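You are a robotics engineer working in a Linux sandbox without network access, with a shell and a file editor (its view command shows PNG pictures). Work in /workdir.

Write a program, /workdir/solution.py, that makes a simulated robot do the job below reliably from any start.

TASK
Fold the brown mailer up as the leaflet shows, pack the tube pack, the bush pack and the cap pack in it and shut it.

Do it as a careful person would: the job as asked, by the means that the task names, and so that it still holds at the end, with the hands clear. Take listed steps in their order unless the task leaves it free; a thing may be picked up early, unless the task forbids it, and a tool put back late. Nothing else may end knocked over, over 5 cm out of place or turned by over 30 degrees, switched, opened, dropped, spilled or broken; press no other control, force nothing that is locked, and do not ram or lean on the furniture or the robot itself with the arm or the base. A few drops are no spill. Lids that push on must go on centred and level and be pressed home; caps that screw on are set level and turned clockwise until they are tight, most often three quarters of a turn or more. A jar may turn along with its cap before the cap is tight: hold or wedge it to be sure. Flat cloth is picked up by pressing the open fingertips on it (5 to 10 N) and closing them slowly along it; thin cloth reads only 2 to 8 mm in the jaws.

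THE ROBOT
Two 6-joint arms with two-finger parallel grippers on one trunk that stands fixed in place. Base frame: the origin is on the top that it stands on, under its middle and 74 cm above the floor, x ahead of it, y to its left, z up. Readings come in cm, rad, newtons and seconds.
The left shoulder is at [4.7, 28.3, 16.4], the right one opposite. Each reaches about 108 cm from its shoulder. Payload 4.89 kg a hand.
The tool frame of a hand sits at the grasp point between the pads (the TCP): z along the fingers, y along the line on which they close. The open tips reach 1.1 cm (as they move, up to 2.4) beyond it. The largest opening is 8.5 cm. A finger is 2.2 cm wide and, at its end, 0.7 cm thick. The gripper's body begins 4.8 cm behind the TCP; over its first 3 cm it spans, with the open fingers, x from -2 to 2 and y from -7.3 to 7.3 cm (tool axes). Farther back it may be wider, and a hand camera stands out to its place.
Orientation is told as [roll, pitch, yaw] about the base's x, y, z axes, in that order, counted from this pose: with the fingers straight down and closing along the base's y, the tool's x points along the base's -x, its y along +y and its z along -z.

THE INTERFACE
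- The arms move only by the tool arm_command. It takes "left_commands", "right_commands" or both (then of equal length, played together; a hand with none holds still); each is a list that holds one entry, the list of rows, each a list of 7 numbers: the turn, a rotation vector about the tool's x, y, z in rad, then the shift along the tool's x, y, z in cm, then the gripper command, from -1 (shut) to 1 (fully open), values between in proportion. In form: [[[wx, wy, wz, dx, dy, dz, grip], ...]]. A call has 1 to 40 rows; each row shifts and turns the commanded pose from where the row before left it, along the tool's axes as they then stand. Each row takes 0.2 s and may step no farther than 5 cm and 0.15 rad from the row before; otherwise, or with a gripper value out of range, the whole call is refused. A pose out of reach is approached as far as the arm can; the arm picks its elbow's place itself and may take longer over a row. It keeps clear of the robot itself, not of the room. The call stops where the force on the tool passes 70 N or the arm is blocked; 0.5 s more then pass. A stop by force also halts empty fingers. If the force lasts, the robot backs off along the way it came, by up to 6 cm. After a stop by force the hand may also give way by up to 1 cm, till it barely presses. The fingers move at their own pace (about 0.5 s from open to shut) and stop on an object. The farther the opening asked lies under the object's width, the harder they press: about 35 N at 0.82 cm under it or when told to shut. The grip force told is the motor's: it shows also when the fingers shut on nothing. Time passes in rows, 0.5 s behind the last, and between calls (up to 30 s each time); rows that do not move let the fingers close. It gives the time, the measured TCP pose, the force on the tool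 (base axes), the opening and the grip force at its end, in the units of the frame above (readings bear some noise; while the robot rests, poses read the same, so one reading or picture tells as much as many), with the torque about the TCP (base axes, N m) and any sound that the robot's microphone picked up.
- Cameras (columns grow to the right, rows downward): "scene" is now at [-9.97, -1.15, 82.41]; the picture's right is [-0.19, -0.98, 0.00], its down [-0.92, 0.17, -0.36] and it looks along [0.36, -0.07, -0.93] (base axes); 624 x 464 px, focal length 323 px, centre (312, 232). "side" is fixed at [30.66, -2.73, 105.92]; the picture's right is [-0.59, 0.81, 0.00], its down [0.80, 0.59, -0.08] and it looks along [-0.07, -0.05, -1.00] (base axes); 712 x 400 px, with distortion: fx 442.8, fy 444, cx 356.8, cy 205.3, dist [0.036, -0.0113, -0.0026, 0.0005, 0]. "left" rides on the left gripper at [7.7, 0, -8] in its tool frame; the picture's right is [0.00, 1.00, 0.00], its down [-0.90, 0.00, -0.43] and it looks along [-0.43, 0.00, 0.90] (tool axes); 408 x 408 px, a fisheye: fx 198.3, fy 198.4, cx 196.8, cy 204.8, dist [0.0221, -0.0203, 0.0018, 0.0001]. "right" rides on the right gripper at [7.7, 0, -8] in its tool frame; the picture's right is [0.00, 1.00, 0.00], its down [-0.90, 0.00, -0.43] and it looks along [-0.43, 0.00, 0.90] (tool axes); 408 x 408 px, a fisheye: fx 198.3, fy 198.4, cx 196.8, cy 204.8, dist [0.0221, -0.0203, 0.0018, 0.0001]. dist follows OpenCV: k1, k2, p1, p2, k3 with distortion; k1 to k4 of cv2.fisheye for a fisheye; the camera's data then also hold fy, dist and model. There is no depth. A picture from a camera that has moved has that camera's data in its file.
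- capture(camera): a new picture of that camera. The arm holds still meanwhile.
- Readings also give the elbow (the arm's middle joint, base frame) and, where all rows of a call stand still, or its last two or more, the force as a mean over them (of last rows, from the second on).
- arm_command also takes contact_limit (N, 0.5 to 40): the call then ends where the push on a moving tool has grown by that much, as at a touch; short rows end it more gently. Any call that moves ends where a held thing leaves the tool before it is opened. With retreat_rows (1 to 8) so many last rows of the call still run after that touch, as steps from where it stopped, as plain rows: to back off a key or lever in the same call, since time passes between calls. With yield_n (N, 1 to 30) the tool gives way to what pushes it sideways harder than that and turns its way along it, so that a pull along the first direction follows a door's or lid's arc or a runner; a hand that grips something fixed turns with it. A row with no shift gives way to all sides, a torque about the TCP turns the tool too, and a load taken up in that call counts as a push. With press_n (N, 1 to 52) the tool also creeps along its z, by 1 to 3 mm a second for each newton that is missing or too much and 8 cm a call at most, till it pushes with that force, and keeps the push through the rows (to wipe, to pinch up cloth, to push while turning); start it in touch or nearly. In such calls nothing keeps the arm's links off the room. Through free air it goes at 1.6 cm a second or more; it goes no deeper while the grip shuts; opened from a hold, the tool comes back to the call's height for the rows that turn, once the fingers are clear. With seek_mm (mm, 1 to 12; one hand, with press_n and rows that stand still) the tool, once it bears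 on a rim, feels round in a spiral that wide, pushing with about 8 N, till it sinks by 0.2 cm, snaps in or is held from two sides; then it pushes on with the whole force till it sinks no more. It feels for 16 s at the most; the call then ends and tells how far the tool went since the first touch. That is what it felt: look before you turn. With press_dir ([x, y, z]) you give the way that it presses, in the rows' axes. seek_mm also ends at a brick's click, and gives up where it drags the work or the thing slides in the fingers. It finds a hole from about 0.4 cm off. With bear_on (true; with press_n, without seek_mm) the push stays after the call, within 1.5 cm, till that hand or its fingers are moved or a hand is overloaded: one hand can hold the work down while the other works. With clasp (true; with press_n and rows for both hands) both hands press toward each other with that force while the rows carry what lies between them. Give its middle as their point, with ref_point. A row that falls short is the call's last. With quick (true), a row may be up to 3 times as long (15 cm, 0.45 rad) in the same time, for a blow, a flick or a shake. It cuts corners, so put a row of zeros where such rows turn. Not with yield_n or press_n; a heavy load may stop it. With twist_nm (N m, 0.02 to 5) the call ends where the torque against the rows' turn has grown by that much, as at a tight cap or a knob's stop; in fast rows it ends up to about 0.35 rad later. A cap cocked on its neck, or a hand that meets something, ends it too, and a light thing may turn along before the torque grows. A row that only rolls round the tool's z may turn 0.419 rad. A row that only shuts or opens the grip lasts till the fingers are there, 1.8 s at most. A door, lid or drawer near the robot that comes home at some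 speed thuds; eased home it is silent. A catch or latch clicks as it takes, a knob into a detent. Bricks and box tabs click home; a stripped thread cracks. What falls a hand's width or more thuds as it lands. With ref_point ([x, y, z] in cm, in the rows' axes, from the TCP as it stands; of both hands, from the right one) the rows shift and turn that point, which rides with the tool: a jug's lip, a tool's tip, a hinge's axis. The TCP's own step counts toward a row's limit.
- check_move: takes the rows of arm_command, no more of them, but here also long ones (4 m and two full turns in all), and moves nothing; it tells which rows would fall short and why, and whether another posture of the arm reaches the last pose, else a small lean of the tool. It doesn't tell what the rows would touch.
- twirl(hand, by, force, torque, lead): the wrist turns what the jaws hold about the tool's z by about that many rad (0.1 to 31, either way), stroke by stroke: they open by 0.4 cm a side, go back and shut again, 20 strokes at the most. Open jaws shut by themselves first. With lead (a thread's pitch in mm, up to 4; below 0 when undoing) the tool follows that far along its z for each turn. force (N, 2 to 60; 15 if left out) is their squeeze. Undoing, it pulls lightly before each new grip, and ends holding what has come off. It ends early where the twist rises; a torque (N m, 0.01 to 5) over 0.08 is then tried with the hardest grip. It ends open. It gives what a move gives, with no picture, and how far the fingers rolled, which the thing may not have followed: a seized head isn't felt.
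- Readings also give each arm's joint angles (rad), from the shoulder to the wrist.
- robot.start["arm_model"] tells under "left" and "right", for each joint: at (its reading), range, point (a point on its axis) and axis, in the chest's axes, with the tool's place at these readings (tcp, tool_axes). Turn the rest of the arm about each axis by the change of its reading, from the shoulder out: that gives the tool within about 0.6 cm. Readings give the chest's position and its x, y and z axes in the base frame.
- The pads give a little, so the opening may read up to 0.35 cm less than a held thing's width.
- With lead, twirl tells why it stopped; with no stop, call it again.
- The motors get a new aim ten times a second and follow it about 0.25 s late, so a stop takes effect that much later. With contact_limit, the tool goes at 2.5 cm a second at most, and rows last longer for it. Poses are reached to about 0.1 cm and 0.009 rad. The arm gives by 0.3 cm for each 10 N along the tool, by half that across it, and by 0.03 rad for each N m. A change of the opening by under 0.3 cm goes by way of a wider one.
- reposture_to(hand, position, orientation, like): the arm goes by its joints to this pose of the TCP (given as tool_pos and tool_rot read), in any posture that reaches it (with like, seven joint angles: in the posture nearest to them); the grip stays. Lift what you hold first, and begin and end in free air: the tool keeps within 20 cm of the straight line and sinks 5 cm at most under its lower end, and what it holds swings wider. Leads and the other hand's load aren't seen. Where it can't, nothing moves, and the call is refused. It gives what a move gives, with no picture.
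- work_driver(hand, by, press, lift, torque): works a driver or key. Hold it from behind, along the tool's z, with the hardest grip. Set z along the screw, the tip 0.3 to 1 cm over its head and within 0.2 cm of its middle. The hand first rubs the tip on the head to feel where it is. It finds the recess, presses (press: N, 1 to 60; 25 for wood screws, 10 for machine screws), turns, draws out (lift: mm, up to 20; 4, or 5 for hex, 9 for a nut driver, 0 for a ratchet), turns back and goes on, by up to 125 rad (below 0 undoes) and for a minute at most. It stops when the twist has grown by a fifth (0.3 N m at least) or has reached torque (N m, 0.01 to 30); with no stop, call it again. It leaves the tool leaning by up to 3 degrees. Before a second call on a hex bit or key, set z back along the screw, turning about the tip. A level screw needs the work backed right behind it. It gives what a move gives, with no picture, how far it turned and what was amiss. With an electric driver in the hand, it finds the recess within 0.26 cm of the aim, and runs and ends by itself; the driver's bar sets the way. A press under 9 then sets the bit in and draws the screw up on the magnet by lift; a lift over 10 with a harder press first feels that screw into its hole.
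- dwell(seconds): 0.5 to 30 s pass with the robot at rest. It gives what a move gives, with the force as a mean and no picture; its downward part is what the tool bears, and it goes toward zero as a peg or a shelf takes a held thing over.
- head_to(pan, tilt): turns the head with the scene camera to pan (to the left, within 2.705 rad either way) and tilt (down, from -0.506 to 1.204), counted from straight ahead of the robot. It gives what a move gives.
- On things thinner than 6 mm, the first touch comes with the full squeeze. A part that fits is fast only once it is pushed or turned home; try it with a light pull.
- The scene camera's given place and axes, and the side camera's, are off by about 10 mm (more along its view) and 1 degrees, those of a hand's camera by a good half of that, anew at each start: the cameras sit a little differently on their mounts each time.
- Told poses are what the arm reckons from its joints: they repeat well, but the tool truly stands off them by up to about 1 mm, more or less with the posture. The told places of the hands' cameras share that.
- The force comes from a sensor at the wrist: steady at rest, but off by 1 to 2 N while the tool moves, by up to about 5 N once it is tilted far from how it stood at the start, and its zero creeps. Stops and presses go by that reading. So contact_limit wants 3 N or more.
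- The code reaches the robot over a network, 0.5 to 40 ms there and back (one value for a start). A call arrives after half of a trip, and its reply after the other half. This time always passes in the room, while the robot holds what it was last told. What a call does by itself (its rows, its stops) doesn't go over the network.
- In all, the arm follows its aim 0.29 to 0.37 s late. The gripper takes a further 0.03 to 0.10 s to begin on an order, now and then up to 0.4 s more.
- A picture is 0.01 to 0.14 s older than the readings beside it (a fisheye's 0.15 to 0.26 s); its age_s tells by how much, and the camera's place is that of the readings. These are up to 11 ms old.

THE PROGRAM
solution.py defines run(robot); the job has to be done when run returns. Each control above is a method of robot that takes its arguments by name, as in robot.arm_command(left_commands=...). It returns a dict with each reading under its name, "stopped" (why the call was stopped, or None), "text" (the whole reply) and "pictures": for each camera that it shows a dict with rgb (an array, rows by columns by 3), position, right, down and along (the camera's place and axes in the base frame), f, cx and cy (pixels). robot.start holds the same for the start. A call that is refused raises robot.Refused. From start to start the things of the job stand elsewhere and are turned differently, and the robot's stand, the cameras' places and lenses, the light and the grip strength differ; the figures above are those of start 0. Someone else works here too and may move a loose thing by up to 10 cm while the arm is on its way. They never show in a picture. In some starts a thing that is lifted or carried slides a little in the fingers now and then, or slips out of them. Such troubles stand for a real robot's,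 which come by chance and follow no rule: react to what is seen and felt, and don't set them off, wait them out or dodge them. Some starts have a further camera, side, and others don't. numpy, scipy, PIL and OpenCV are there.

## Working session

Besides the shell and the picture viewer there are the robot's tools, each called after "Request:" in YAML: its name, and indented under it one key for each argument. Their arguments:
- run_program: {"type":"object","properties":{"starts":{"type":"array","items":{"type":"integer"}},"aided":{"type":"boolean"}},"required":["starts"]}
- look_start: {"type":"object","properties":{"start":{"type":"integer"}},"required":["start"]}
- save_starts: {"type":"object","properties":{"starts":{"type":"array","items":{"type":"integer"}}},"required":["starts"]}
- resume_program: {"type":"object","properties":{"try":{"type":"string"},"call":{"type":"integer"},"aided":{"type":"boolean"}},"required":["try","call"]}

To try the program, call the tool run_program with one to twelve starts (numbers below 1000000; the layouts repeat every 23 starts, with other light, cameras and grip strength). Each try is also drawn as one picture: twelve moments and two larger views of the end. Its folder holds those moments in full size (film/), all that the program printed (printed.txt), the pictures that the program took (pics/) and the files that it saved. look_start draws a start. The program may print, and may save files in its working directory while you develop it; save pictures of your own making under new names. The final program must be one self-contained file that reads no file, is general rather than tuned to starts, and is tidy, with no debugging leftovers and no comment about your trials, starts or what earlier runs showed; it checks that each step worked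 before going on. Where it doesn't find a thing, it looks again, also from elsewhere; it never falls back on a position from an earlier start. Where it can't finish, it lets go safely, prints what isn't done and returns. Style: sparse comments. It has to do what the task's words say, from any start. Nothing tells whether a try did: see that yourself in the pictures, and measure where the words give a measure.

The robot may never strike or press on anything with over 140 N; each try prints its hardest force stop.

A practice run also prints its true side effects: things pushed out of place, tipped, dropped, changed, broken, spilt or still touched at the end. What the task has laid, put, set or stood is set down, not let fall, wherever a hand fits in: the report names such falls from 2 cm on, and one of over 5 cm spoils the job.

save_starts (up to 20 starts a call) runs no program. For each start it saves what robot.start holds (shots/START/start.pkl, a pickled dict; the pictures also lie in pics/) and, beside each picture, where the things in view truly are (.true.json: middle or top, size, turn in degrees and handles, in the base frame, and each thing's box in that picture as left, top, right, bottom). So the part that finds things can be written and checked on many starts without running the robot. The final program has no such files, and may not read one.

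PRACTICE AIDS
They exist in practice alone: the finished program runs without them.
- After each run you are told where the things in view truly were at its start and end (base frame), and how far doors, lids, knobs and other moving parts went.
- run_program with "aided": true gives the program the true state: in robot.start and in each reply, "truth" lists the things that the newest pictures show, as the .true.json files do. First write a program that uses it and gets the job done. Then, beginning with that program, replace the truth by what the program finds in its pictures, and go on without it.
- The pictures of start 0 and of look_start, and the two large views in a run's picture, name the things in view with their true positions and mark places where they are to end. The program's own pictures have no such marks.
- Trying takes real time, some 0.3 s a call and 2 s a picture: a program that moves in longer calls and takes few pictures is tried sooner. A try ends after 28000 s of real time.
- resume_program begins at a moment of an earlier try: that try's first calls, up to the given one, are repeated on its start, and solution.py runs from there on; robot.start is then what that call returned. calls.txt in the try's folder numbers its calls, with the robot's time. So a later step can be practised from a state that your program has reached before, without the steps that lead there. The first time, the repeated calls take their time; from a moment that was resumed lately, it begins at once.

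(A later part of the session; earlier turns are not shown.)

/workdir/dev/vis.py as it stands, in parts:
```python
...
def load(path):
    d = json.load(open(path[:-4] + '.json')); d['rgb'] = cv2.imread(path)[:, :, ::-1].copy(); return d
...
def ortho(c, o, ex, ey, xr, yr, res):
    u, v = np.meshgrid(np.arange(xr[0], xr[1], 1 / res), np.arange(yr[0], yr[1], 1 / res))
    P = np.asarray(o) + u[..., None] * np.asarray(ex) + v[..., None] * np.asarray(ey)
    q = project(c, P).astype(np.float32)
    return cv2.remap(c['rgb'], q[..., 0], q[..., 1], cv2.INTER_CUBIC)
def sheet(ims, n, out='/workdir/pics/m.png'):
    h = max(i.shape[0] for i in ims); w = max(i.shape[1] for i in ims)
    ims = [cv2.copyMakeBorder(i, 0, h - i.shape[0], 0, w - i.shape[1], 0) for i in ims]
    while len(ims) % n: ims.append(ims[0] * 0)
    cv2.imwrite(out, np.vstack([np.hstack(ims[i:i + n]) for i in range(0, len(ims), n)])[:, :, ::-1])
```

View /workdir/pics/m.png

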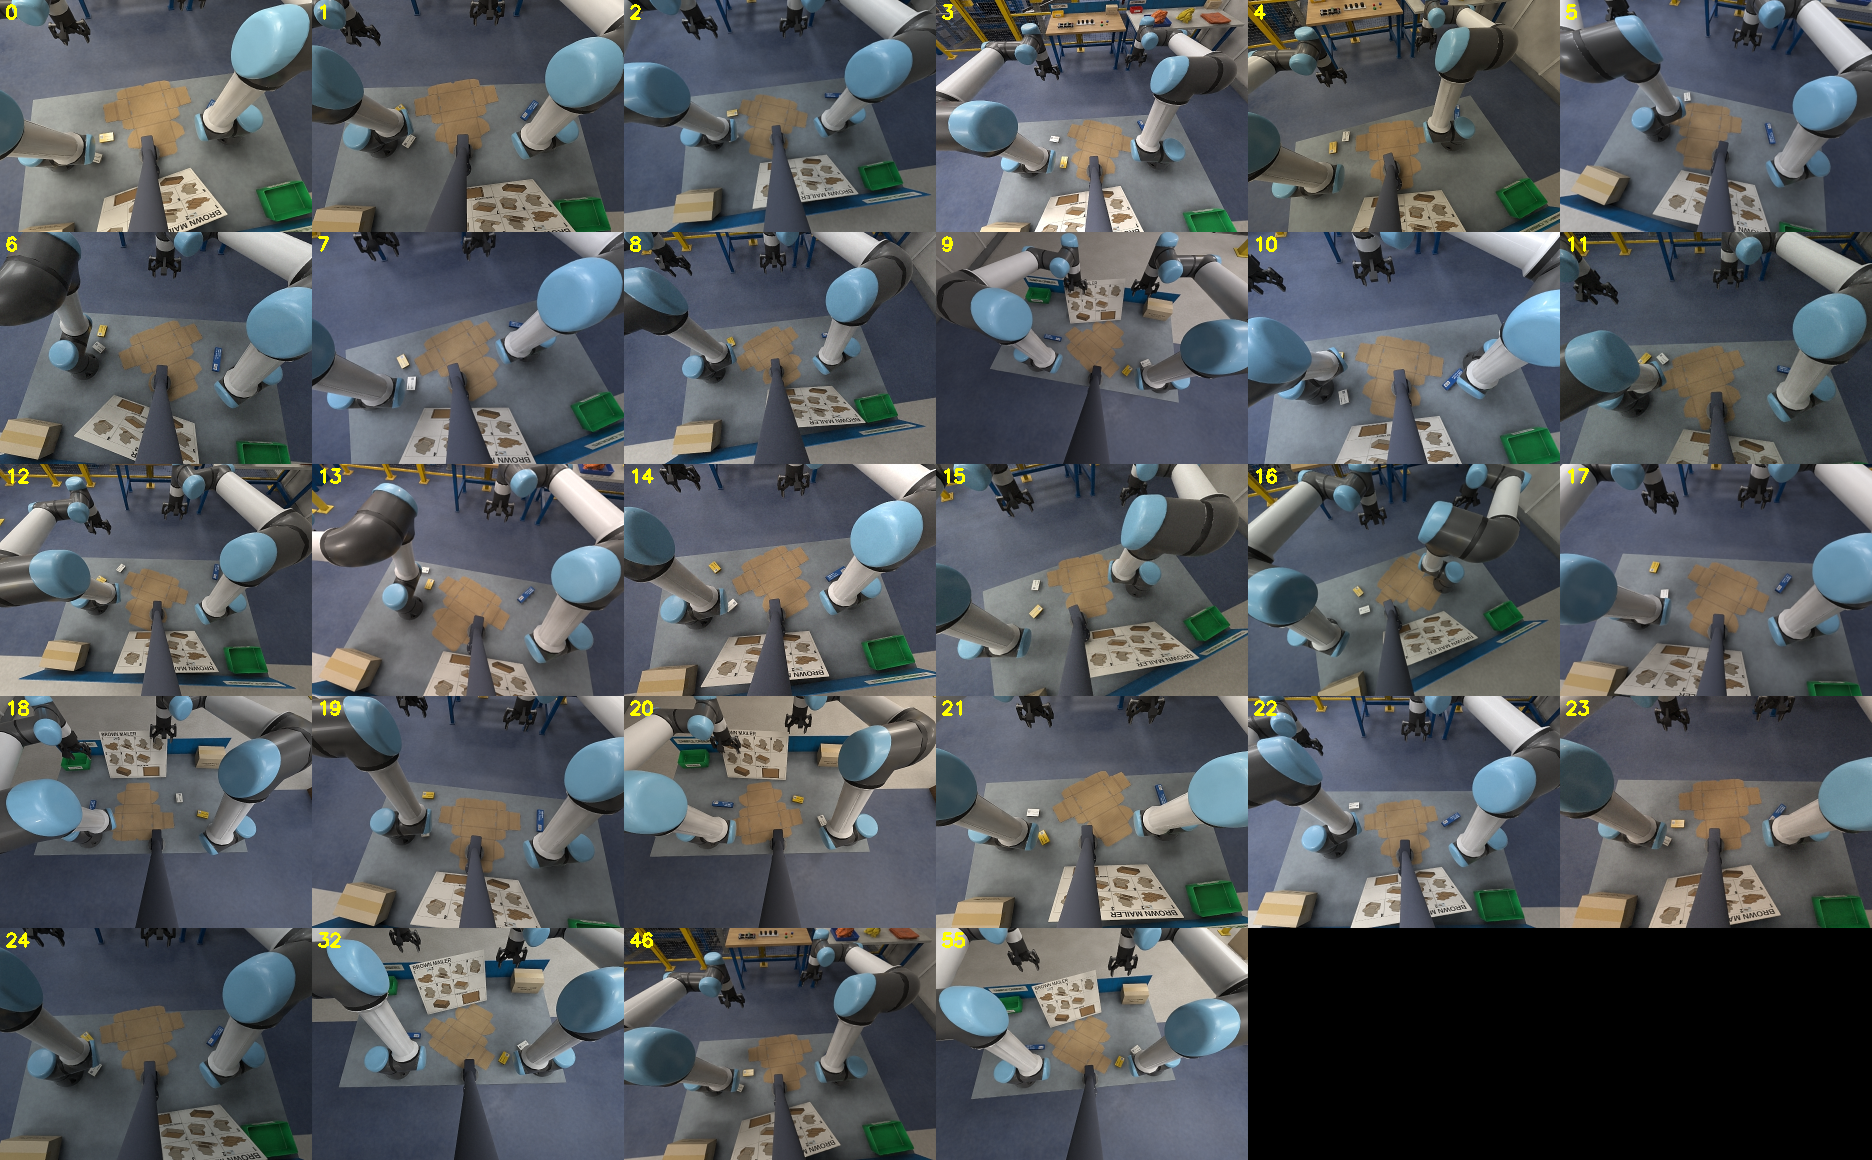

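```bash
cd /workdir/dev; cat > lay.py <<'EOF'
import json,glob
def things(n):
    T={}
    for f in glob.glob(f'/workdir/shots/{n}/pics/*.true.json'):
        for t in json.load(open(f))['things']: T[t['name']]=t
    return T
if __name__=='__main__':
    for n in range(23):
        T={}
        for k in (n,n+23,n+46): T.update(things(k))
        m=T['brown mailer']
        print(n,m['centre'][:2],m['yaw'],' | '.join('%s %s %s'%(k[:4],T[k]['centre'][:2],T[k]['yaw']) if k in T else k[:4]+' ?' for k in ('tube pack','bush pack','cap pack')))
    print(things(0)['tube pack'],things(0)['bush pack'],things(0)['cap pack'],things(0)['brown mailer inside'], things(0).keys())
EOF
python3 lay.py
```

```text
0 [27.7, -2.8] 96.0 tube [18.3, -35.0] 138.0 | bush [11.9, 20.2] 90.0 | cap  [3.0, 26.4] 66.0
1 [30.1, 3.5] 100.0 tube [22.3, -37.5] 138.0 | bush [24.1, 33.8] 41.0 | cap  [6.8, 28.3] 148.0
2 [18.8, 1.1] 69.0 tube [25.7, -44.9] -99.0 | bush [22.3, 28.7] -87.0 | cap  [5.8, 28.8] -68.0
3 [23.0, -5.2] 72.0 tube [27.6, -39.1] 12.0 | bush [6.7, 19.9] 172.0 | cap  [23.2, 27.9] 78.0
4 [18.3, -5.5] 80.0 tube [23.2, -55.7] -28.0 | bush [23.4, 31.7] 175.0 | cap  [28.5, 23.3] 167.0
5 [20.0, 15.0] 97.0 tube [22.0, -27.3] 20.0 | bush [24.9, 40.5] 151.0 | cap  [33.9, 32.2] -157.0
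6 [21.3, 1.4] 117.0 tube [15.3, -29.5] 170.0 | bush [27.5, 36.5] 176.0 | cap  [17.1, 36.2] 58.0
7 [18.9, -4.8] 104.0 tube [20.3, -44.9] -119.0 | bush [18.7, 25.1] 15.0 | cap  [5.9, 22.8] -15.0
8 [19.0, 3.9] 115.0 tube [22.8, -44.2] 91.0 | bush [26.5, 30.3] -159.0 | cap  [14.6, 31.8] 155.0
9 [20.9, 6.8] -125.0 tube [25.8, 37.5] -92.0 | bush [9.9, -20.8] -33.0 | cap  [17.2, -33.4] 121.0
10 [15.6, -1.0] 70.0 tube [0.4, -27.2] 123.0 | bush [20.8, 31.3] -6.0 | cap  [0.2, 29.1] 9.0
11 [22.5, 7.4] 106.0 tube [19.4, -41.3] -107.0 | bush [29.8, 40.9] 144.0 | cap  [29.5, 30.4] 43.0
12 [20.1, 1.7] 72.0 tube [33.9, -45.3] 163.0 | bush [24.3, 42.7] 61.0 | cap  [34.8, 29.3] -31.0
13 [18.1, 5.8] 67.0 tube [29.0, -27.2] 142.0 | bush [23.3, 35.8] -3.0 | cap  [33.0, 43.0] -87.0
14 [28.3, -0.1] 112.0 tube [20.3, -38.3] -66.0 | bush [33.7, 33.8] -144.0 | cap  [9.0, 24.4] -53.0
15 [28.3, -13.7] 80.0 tube [26.8, -53.5] -148.0 | bush [14.6, 21.4] -62.0 | cap  [30.8, 17.7] 155.0
16 [21.5, -15.2] 123.0 tube [27.4, -60.0] -138.0 | bush [23.0, 16.7] 20.0 | cap  [9.1, 16.1] 86.0
17 [25.8, -3.8] 67.0 tube [29.8, -36.4] 143.0 | bush [35.4, 41.0] 173.0 | cap  [17.9, 31.2] -173.0
18 [15.3, 12.6] -89.0 tube [24.0, 43.8] 179.0 | bush [19.2, -30.7] 74.0 | cap  [31.7, -16.2] 1.0
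19 [20.8, -0.7] 92.0 tube [23.4, -35.9] 176.0 | bush [31.1, 32.9] 94.0 | cap  [8.5, 29.1] 14.0
20 [14.5, 8.3] -81.0 tube [27.1, 36.3] 84.0 | bush [29.8, -13.9] 74.0 | cap  [14.6, -28.3] 18.0
21 [27.4, -4.3] 116.0 tube [25.0, -44.5] 5.0 | bush [4.4, 23.5] 28.0 | cap  [18.6, 29.6] 84.0
22 [24.3, 2.3] 98.0 tube [22.5, -30.3] 122.0 | bush [19.7, 36.3] 66.0 | cap  [32.7, 33.8] -84.0
{'name': 'tube pack', 'centre': [18.3, -35.0, 0.9], 'size': [13.5, 3.4, 1.7], 'yaw': 138.0, 'tilt': 0, 'foot_top_z': [0.0, 1.7]} {'name': 'bush pack', 'centre': [11.9, 20.2, 0.9], 'size': [7.0, 4.2, 1.7], 'yaw': 90.0, 'tilt': 0, 'foot_top_z': [0.0, 1.7]} {'name': 'cap pack', 'centre': [3.0, 26.4, 0.9], 'size': [6.6, 4.2, 1.7], 'yaw': 66.0, 'tilt': 0, 'foot_top_z': [0.0, 1.7]} {'name': 'brown mailer inside', 'top': [27.3, -2.9, 0.3], 'size': [16.2, 9.1], 'yaw': 96.0} dict_keys(['brown mailer', 'tube pack', 'brown mailer inside', 'bush pack', 'cap pack', 'brown mailer right front ear', 'brown mailer right inner wall', 'brown mailer right wall top', 'brown mailer right outer wall', 'brown mailer left front ear', 'brown mailer front wall', 'brown mailer left inner wall', 'brown mailer left wall top', 'brown mailer left outer wall', 'brown mailer right back ear'])
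```

```bash
cd /workdir/dev; python3 - <<'EOF'
from vis import *
from lay import things
ims=[]
for n in range(23):
    c=load(f'/workdir/shots/{n}/pics/000_scene.png')
    im=ortho(c,[0,0,0],[0,-1,0],[-1,0,0],(-65,65),(-58,12),2.4).copy()
    P=lambda x,y:(int((65-y)*2.4),int((58-x)*2.4))
    cv2.rectangle(im,P(23.6,26.5),P(35.4,-26.5),(255,0,0),1)
    cv2.putText(im,str(n),(5,18),0,0.6,(255,255,0),2); ims.append(im)
sheet(ims,5)
EOF
```

```text
(no output)
```

View /workdir/pics/m.png

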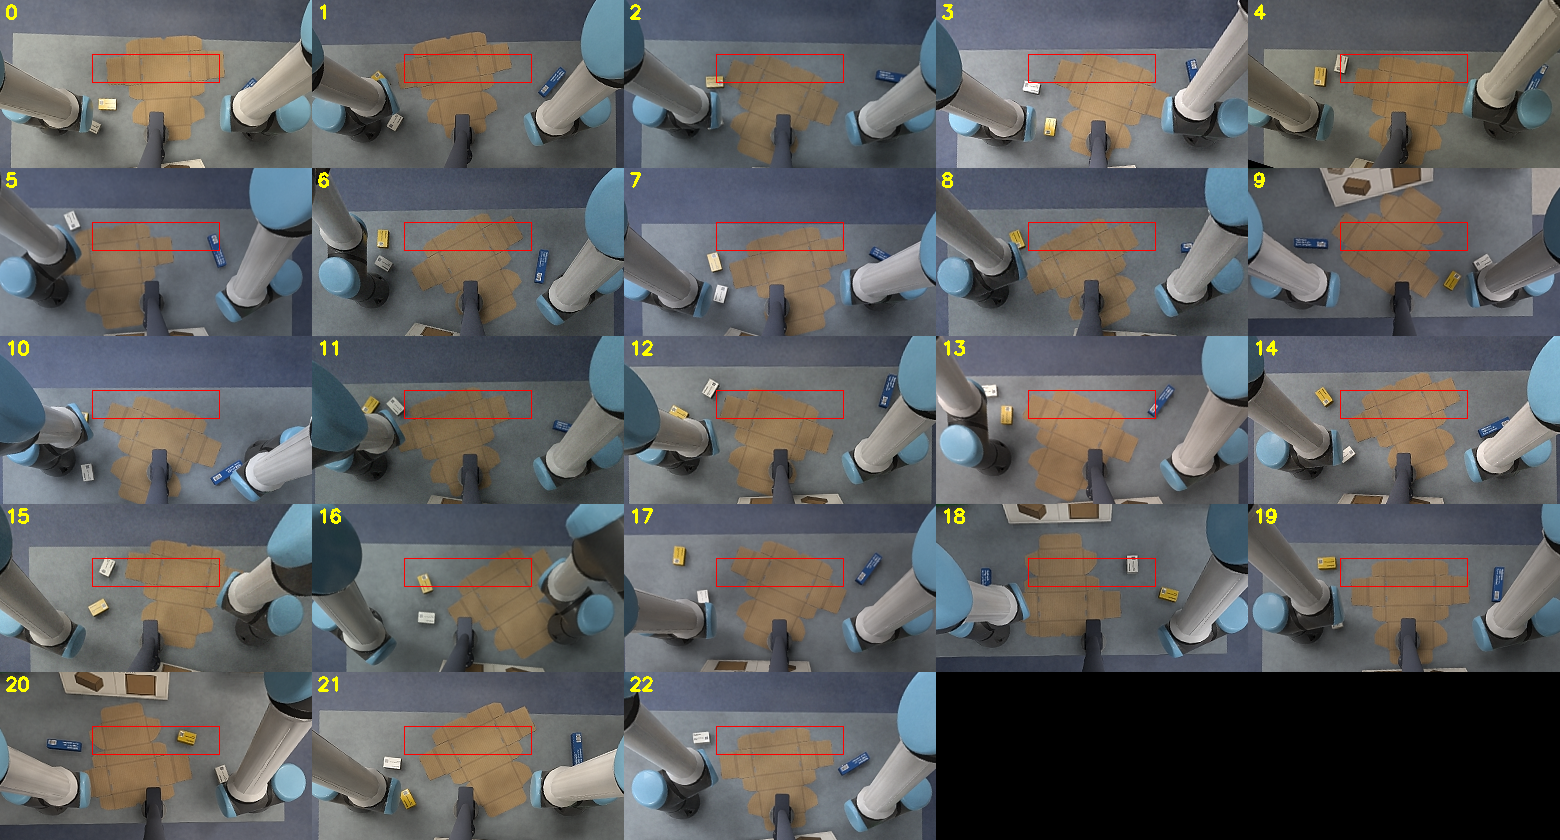

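```bash
cd /workdir/runs; for r in 026 030 033 034 035 036; do echo "== $r"; sed -n '/^def run(robot)/,/^_run/p' ${r}_start10/solution.py | head -24 | grep -v '^_run' | cut -c1-200; done; cut -c1-200 033_start10/log.txt; cut -c1-200 034_start10/log.txt
```

```text
== 026
def run(robot):
    j = Job(Count(robot)); WATCH[:] = ['FW','BW']
    home(j.b)
    w = j.front_first(); j.drag(w); j.front_set(); j.back_wall()

def run(robot):
    import traceback
    try: _run(robot)
    except Exception: log(''.join(traceback.format_exc().splitlines(True)[-9:]))
== 030
def run(robot):
    j = Job(Count(robot)); WATCH[:] = ['FW','BW']
    w='right'
    if 'FAKE' in globals():
        home(j.b); w = j.front_first()
    j.drag(w)

def run(robot):
    import traceback
    try: _run(robot)
    except Exception: log(''.join(traceback.format_exc().splitlines(True)[-9:]))
== 033
def run(robot):
    j = s = Job(Count(robot)); b = j.b; WATCH[:] = ['FW','BW']
    if 'FAKE' in globals():
        s.o, s.M = A(26.5, 0.1, 0), rot(UP, 89); b.move(left=[(A(14,26,26.5), R0, -1)], right=[s.at(-5,-8.3,9,180,g=1)])
    m = -1
    off = s.hold_flap(-m, s.front_push(15, m))
    s.front_set(m); s.back_ear(m); s.front_ear(m)
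    if 'FAKE' not in globals(): return
    b.go(s.hand(-m), off); m = 1
    off = s.hold_flap(-m, s.at(13, -12, 10, 0, m=m))
    s.back_ear(m); s.front_ear(m); s.side_creases(m)
    b.go(s.hand(-m), off)
    off = s.hold_lid(-m, 60); s.roll(m)
    b.go(s.hand(-m), off); m = -1
    s.side_creases(m); s.roll(m)

def run(robot):
    import traceback
    try: _run(robot)
    except Exception: log(''.join(traceback.format_exc().splitlines(True)[-9:]))
== 034
def run(robot):
    j = s = Job(Count(robot)); b = j.b; WATCH[:] = ['FW','BW']
    if 'FAKE' in globals():
        s.o, s.M = A(26.5, -0.4, 0), rot(UP, 89); b.move(left=[s.at(16.3,0,0,270,g=0.6)], right=[s.at(-10,-1.7,10,90,g=-0.5)])
    m = 1
    b.go('left', [s.at(16.3, 0, 0.8, 270, g=0.8), s.at(16.3, 0, 12, 270, g=0.8)])
    off = s.hold_flap(-m, s.at(17, 0, 12, 0, m=m))
    s.back_ear(m); s.front_ear(m); WATCH[:] = ['rO','rT','rI']; s.side_creases(m)
    b.go(s.hand(-m), off)

def run(robot):
    import traceback
    try: _run(robot)
    except Exception: log(''.join(traceback.format_exc().splitlines(True)[-9:]))
== 035
def run(robot):
    j = s = Job(Count(robot)); b = j.b; WATCH[:] = ['FW','BW','rO','rT','rI']
    if 'FAKE' in globals():
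        s.o, s.M = A(27, -0.2, 0), rot(UP, 90); b.move(right=[s.at(-16.3,0,0,270,g=0.6)], left=[s.at(14,0,2.5,0)])
    m = 1; s.ground = 0
    s.side_up(m)
    b.go('right', [s.at(-16.3, 0, 0.8, 270, g=0.8), s.at(-16.3, 0, 12, 270, g=0.8)])
    s.see()
    off = s.hold_lid(-m, 57); s.roll(m)

def run(robot):
    import traceback
    try: _run(robot)
    except Exception: log(''.join(traceback.format_exc().splitlines(True)[-9:]))
== 036
def run(robot):
    j = s = Job(Count(robot)); b = j.b; WATCH[:] = ['FW','BW','rO','rT','rI']
    if 'FAKE' in globals():
        s.o, s.M = A(27.2, -0.4, 0), rot(UP, 90); b.move(right=[s.at(-16.3,0,12,270,g=0.6)], left=[s.at(18,0,12,0)])
    m = 1; s.ground = 0
    off = s.hold_lid(-m); s.roll(m)

def run(robot):
    import traceback
    try: _run(robot)
    except Exception: log(''.join(traceback.format_exc().splitlines(True)[-9:]))
#1  l e[-0.    0.07 -0.07] z2.71 op6.83 r e[-0.01  0.07  0.07] z2.97 op0.00 FL 0.8 -0.3 0.2 FR 0.6 -0.5 0.6  [26.5, 0.1, 0.2] y89.0 t0 FW=46 BW=66 ?
#2 hold l e[-0.01 -0.02  1.11] z1.79 op7.11 SHORT r0 FL -8.8 2.1 37.3 FR 1.0 -0.3 0.7  [26.5, 0.1, 0.2] y89.0 t0 FW=46 BW=66 ?
#3 over r e[0.49 0.08 1.04] z5.44 op0.00 SHORT r1 FL -9.0 1.8 37.6 FR 12.4 -5.7 25.1  [26.5, 0.1, 0.2] y89.0 t0 FW=145 BW=66 lFE=-12 rFE=-22 ?
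#5 back r e[-0.01  0.09  0.03] z6.26 op0.00 FL -9.0 1.9 37.2 FR 0.3 -0.1 -0.3  [26.5, 0.1, 0.2] y89.0 t0 FW=86 BW=66 lFE=-12 rFE=-15 ?
#6 behind r e[-0.08 -0.53  1.21] z3.39 op8.53 SHORT r0 FL -8.6 1.9 37.2 FR 0.9 -1.1 0.7  [26.5, 0.1, 0.2] y89.0 t0 lFE=-12 rFE=-15 ?FW,BW
#7 45 r e[-0.09 -0.5   1.22] z4.12 op6.56 SHORT r0 FL -8.6 2.3 37.6 FR 0.0 -1.5 0.2  [26.5, 0.1, 0.3] y89.0 t1 lFE=-12 rFE=-15 lBE=41 ?FW,BW
#8 90 r e[-0.06 -0.5   1.21] z5.02 op4.49 SHORT r1 FL -8.1 2.0 37.4 FR 0.5 -1.8 0.8  [26.5, 0.1, 0.2] y89.0 t0 lFE=-12 rFE=-15 lBE=84 ?FW,BW
#9 top r e[-0.1  -0.58  1.23] z5.27 op2.45 SHORT r0 FL -8.3 1.9 37.2 FR 0.5 -1.5 -0.1  [26.5, 0.1, 0.2] y89.0 t0 BW=63 lFE=-12 rFE=-15 lBE=124 ?FW
#11 off r e[-0.13 -0.59  1.18] z13.31 op4.01 SHORT r0 FL -7.5 2.2 37.0 FR 0.2 -0.6 -0.4  [26.5, 0.1, 0.2] y89.0 t0 lFE=-12 rFE=-15 lBE=70 ?FW,BW
#12 pinch r e[-0.04 -0.56  1.22] z6.40 op0.61 SHORT r0 FL -7.5 2.3 37.0 FR 1.2 -0.5 0.3  [26.5, 0.1, 0.2] y89.0 t0 FW=89 rFE=-15 lBE=70 ?BW
#13 90 r e[-0.11 -0.58  1.24] z6.42 op0.61 SHORT r0 FL -7.3 2.0 37.2 FR 0.5 -2.0 0.7  [26.5, 0.1, 0.2] y89.0 t0 FW=88 lFE=81 rFE=-15 lBE=70 ?BW
#14 top r e[-0.14 -0.32  1.15] z6.33 op0.37 SHORT r1 FL -2.4 -2.0 35.2 FR -0.9 13.0 -0.2  [26.3, -0.3, 0.2] y88.0 t0 FW=86 BW=62 lFE=151 rFE=-15 lBE=70 ?
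#16 off r e[-0.1  -0.59  1.3 ] z12.63 op2.01 SHORT r1 FL -1.3 -2.2 34.7 FR 1.6 -0.5 -0.1  [26.5, -0.4, 0.2] y89.0 t0 FW=87 lFE=87 rFE=-15 lBE=70 ?BW
#1  l e[-0.19 -0.14 -0.08] z13.26 op7.72 FL 0.1 -0.1 0.1 FR 0.6 -0.8 -0.2  [26.4, -0.4, 0.2] y89.0 t0 lFE=87 rFE=-15 lBE=70 ?FW,BW
#2  l e[-0.24 -0.21 -0.04] z14.36 op0.00 r e[ 0.02 -0.06 -0.1 ] z2.68 op6.80 FL 0.4 -0.3 0.3 FR 0.3 -0.8 0.4  [26.4, -0.4, 0.2] y89.0 t0 lFE=87 rFE=-15 lBE=70 ?FW,BW
#3 hold r e[ 0.06 -0.06  1.18] z1.86 op7.04 SHORT r1 FL 0.1 -0.6 0.4 FR -9.9 -6.8 40.0  [26.8, -0.4, 0.2] y90.0 t0 lFE=88 rFE=-15 lBE=70 ?FW,BW
#4 behind l e[-0.3   0.04 -0.09] z2.49 op8.53 FL 0.5 -0.3 0.8 FR -10.0 -7.0 39.5  [26.8, -0.3, 0.2] y90.0 t0 lFE=88 rFE=-15 lBE=70 ?FW,BW
#5 45 l e[-0.26  0.07 -0.09] z2.81 op6.56 FL 0.4 1.7 0.4 FR -10.3 -7.2 40.0  [26.8, -0.3, 0.2] y90.0 t0 lFE=88 rFE=-15 lBE=70 rBE=48 ?FW,BW
#6 90 l e[-0.27  0.08 -0.14] z3.67 op4.52 SHORT r2 FL 1.5 0.9 0.0 FR -10.5 -6.7 39.9  [26.8, -0.3, 0.2] y90.0 t0 FW=92 lFE=88 rFE=-15 lBE=70 rBE=88 ?BW
#7 top l e[-0.19  0.08 -0.26] z3.78 op2.48 FL 2.1 0.8 -0.7 FR -9.8 -7.6 39.8  [26.8, -0.3, 0.2] y90.0 t0 FW=92 BW=48 lFE=88 rFE=-15 lBE=70 rBE=134 ?
#9 off l e[-0.23 -0.07 -0.09] z12.04 op4.05 FL 0.4 -0.2 -0.4 FR -8.1 -6.9 37.5  [26.9, -0.3, 0.2] y90.0 t0 lFE=88 rFE=-16 lBE=70 rBE=76 ?FW,BW
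#10 pinch l e[-0.21  0.13 -0.17] z5.01 op0.44 FL 3.7 0.5 -0.2 FR -6.2 -9.3 38.0  [26.8, -0.3, 0.2] y90.0 t0 FW=92 lFE=87 rFE=2 lBE=70 rBE=76 ?BW
#11 90 l e[-0.07  0.26 -0.19] z4.99 op0.31 FL 4.2 3.9 0.0 FR -6.1 -9.3 37.2  [26.8, -0.3, 0.3] y90.0 t1 FW=92 lFE=88 rFE=86 lBE=70 rBE=76 ?BW
#12 top l e[-0.28  0.28 -0.27] z4.91 op0.54 FL -4.7 4.4 2.6 FR -4.4 -4.9 36.7  [27.0, -0.2, 0.2] y90.0 t0 FW=92 BW=57 lFE=88 rFE=145 lBE=70 rBE=76 ?
#14 off l e[-0.2   0.   -0.14] z11.19 op2.01 FL 0.9 0.1 -0.2 FR -3.3 -5.6 36.1  [27.0, -0.2, 0.2] y90.0 t0 FW=92 lFE=88 rFE=93 lBE=70 rBE=76 ?BW
#15  l e[-0.36  0.12  0.09] z3.69 op0.00 FL 0.8 -0.1 0.5 FR -4.2 -4.7 35.9  [27.0, -0.2, 0.2] y90.0 t0 lFE=88 rFE=93 lBE=70 rBE=76 ?
#16  l e[-0.3   0.12  0.07] z3.47 op0.00 FL 0.5 -0.1 0.3 FR -3.6 -5.4 36.1  [27.0, -0.2, 0.2] y90.0 t0 lFE=88 rFE=93 lBE=70 rBE=76 ?
#17 top l e[-0.31  0.1   0.22] z2.67 op0.00 FL -1.1 1.3 6.3 FR -3.8 -4.9 35.8  [27.0, -0.2, 0.2] y90.0 t0 lFE=88 rFE=93 lBE=70 rBE=76 ?
#18  l e[-0.33  0.13  0.14] z3.24 op0.00 FL 0.3 -0.7 0.3 FR -3.7 -4.7 35.5  [27.0, -0.2, 0.2] y90.0 t0 lFE=88 rFE=93 lBE=70 rBE=76 ?
#19 edge l e[-0.3   0.66  0.1 ] z2.47 op0.00 SHORT r2 FL -0.3 18.6 0.6 FR -3.6 -5.1 35.9  [27.0, -0.2, 0.2] y90.0 t0 lFE=88 rFE=93 lBE=70 rBE=76 ?
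#20 lift l e[-0.17 -0.02  0.27] z8.80 op0.00 FL 1.8 0.1 6.8 FR -2.9 -6.3 36.2  [27.0, -0.3, 0.2] y90.0 t0 lFE=88 rFE=93 lBE=70 rBE=76 rT=4 rI=95 ?
#21 over l e[-0.23  0.04 -0.07] z5.01 op0.00 FL 0.9 1.6 0.8 FR -3.1 -6.8 35.9  [27.0, -0.2, 0.2] y90.0 t0 lFE=88 rFE=93 lBE=70 rBE=76 rT=9 rI=146 ?
   STOP stopped in row 7 (left hand): the force on the tool passed its limit at 70 N (the readings are from after the stop); the commanded pose is now the measured one
#22 back l e[0. 0. 0.] z4.80 op0.00 FL -0.8 1.0 4.5 FR -0.8 -0.7 5.9 stopped in row 7 (left hand): the force on the too [27.1, -0.2, 0.2] y90.0 t0 lFE=86 rFE=85 lBE=70 rBE=76 rI=77 ? stops so far: 1, 
   STOP stopped in row 10 (left hand): the force on the tool passed its limit at 78 N (the readings are from after the stop); the commanded pose is now the measured one
#23 edge l e[0. 0. 0.] z4.90 op0.00 FL 2.4 0.5 6.7 FR 0.4 0.1 3.3 stopped in row 10 (left hand): the force on the to [27.1, -0.3, 0.2] y90.0 t0 lFE=82 rFE=84 lBE=70 rBE=76 rI=85 ? stops so far: 2, the
   STOP stopped in row 3 (left hand): the force on the tool passed its limit at 79 N (the readings are from after the stop); the commanded pose is now the measured one
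#24 lift l e[0. 0. 0.] z4.94 op0.00 FL 2.8 0.3 5.3 FR 0.8 -0.5 0.7 stopped in row 3 (left hand): the force on the too [27.1, -0.3, 0.2] y90.0 t0 lFE=82 rFE=84 lBE=70 rBE=76 rI=90 ? stops so far: 3, th
#25 lift l e[-0.06 -0.03 -0.12] z8.87 op0.00 FL 0.4 0.5 -0.4 FR 0.5 -1.0 0.5  [27.0, -2.8, 0.2] y89.0 t0 lFE=100 rFE=84 lBE=70 rBE=76 rI=74 ? stops so far: 3, the hardest at 79 N
#26 off l e[-0.07  0.03 -0.08] z13.94 op0.00 FL 0.3 -0.1 0.1 FR 0.8 -0.9 1.1  [27.0, -2.8, 0.2] y89.0 t0 FW=86 lFE=100 lBE=70 rBE=76 rI=74 ?rO stops so far: 3, the hardest at 79 N
#27  r e[ 0.09 -0.18  1.27] z14.67 op7.45 SHORT r1 FL 0.2 -0.1 0.0 FR 0.3 -0.5 0.0  [27.0, -2.7, 0.2] y90.0 t0 lFE=87 rFE=84 lBE=70 rBE=76 rI=74 ? stops so far: 3, the hardest at 79 N
   resync right
```

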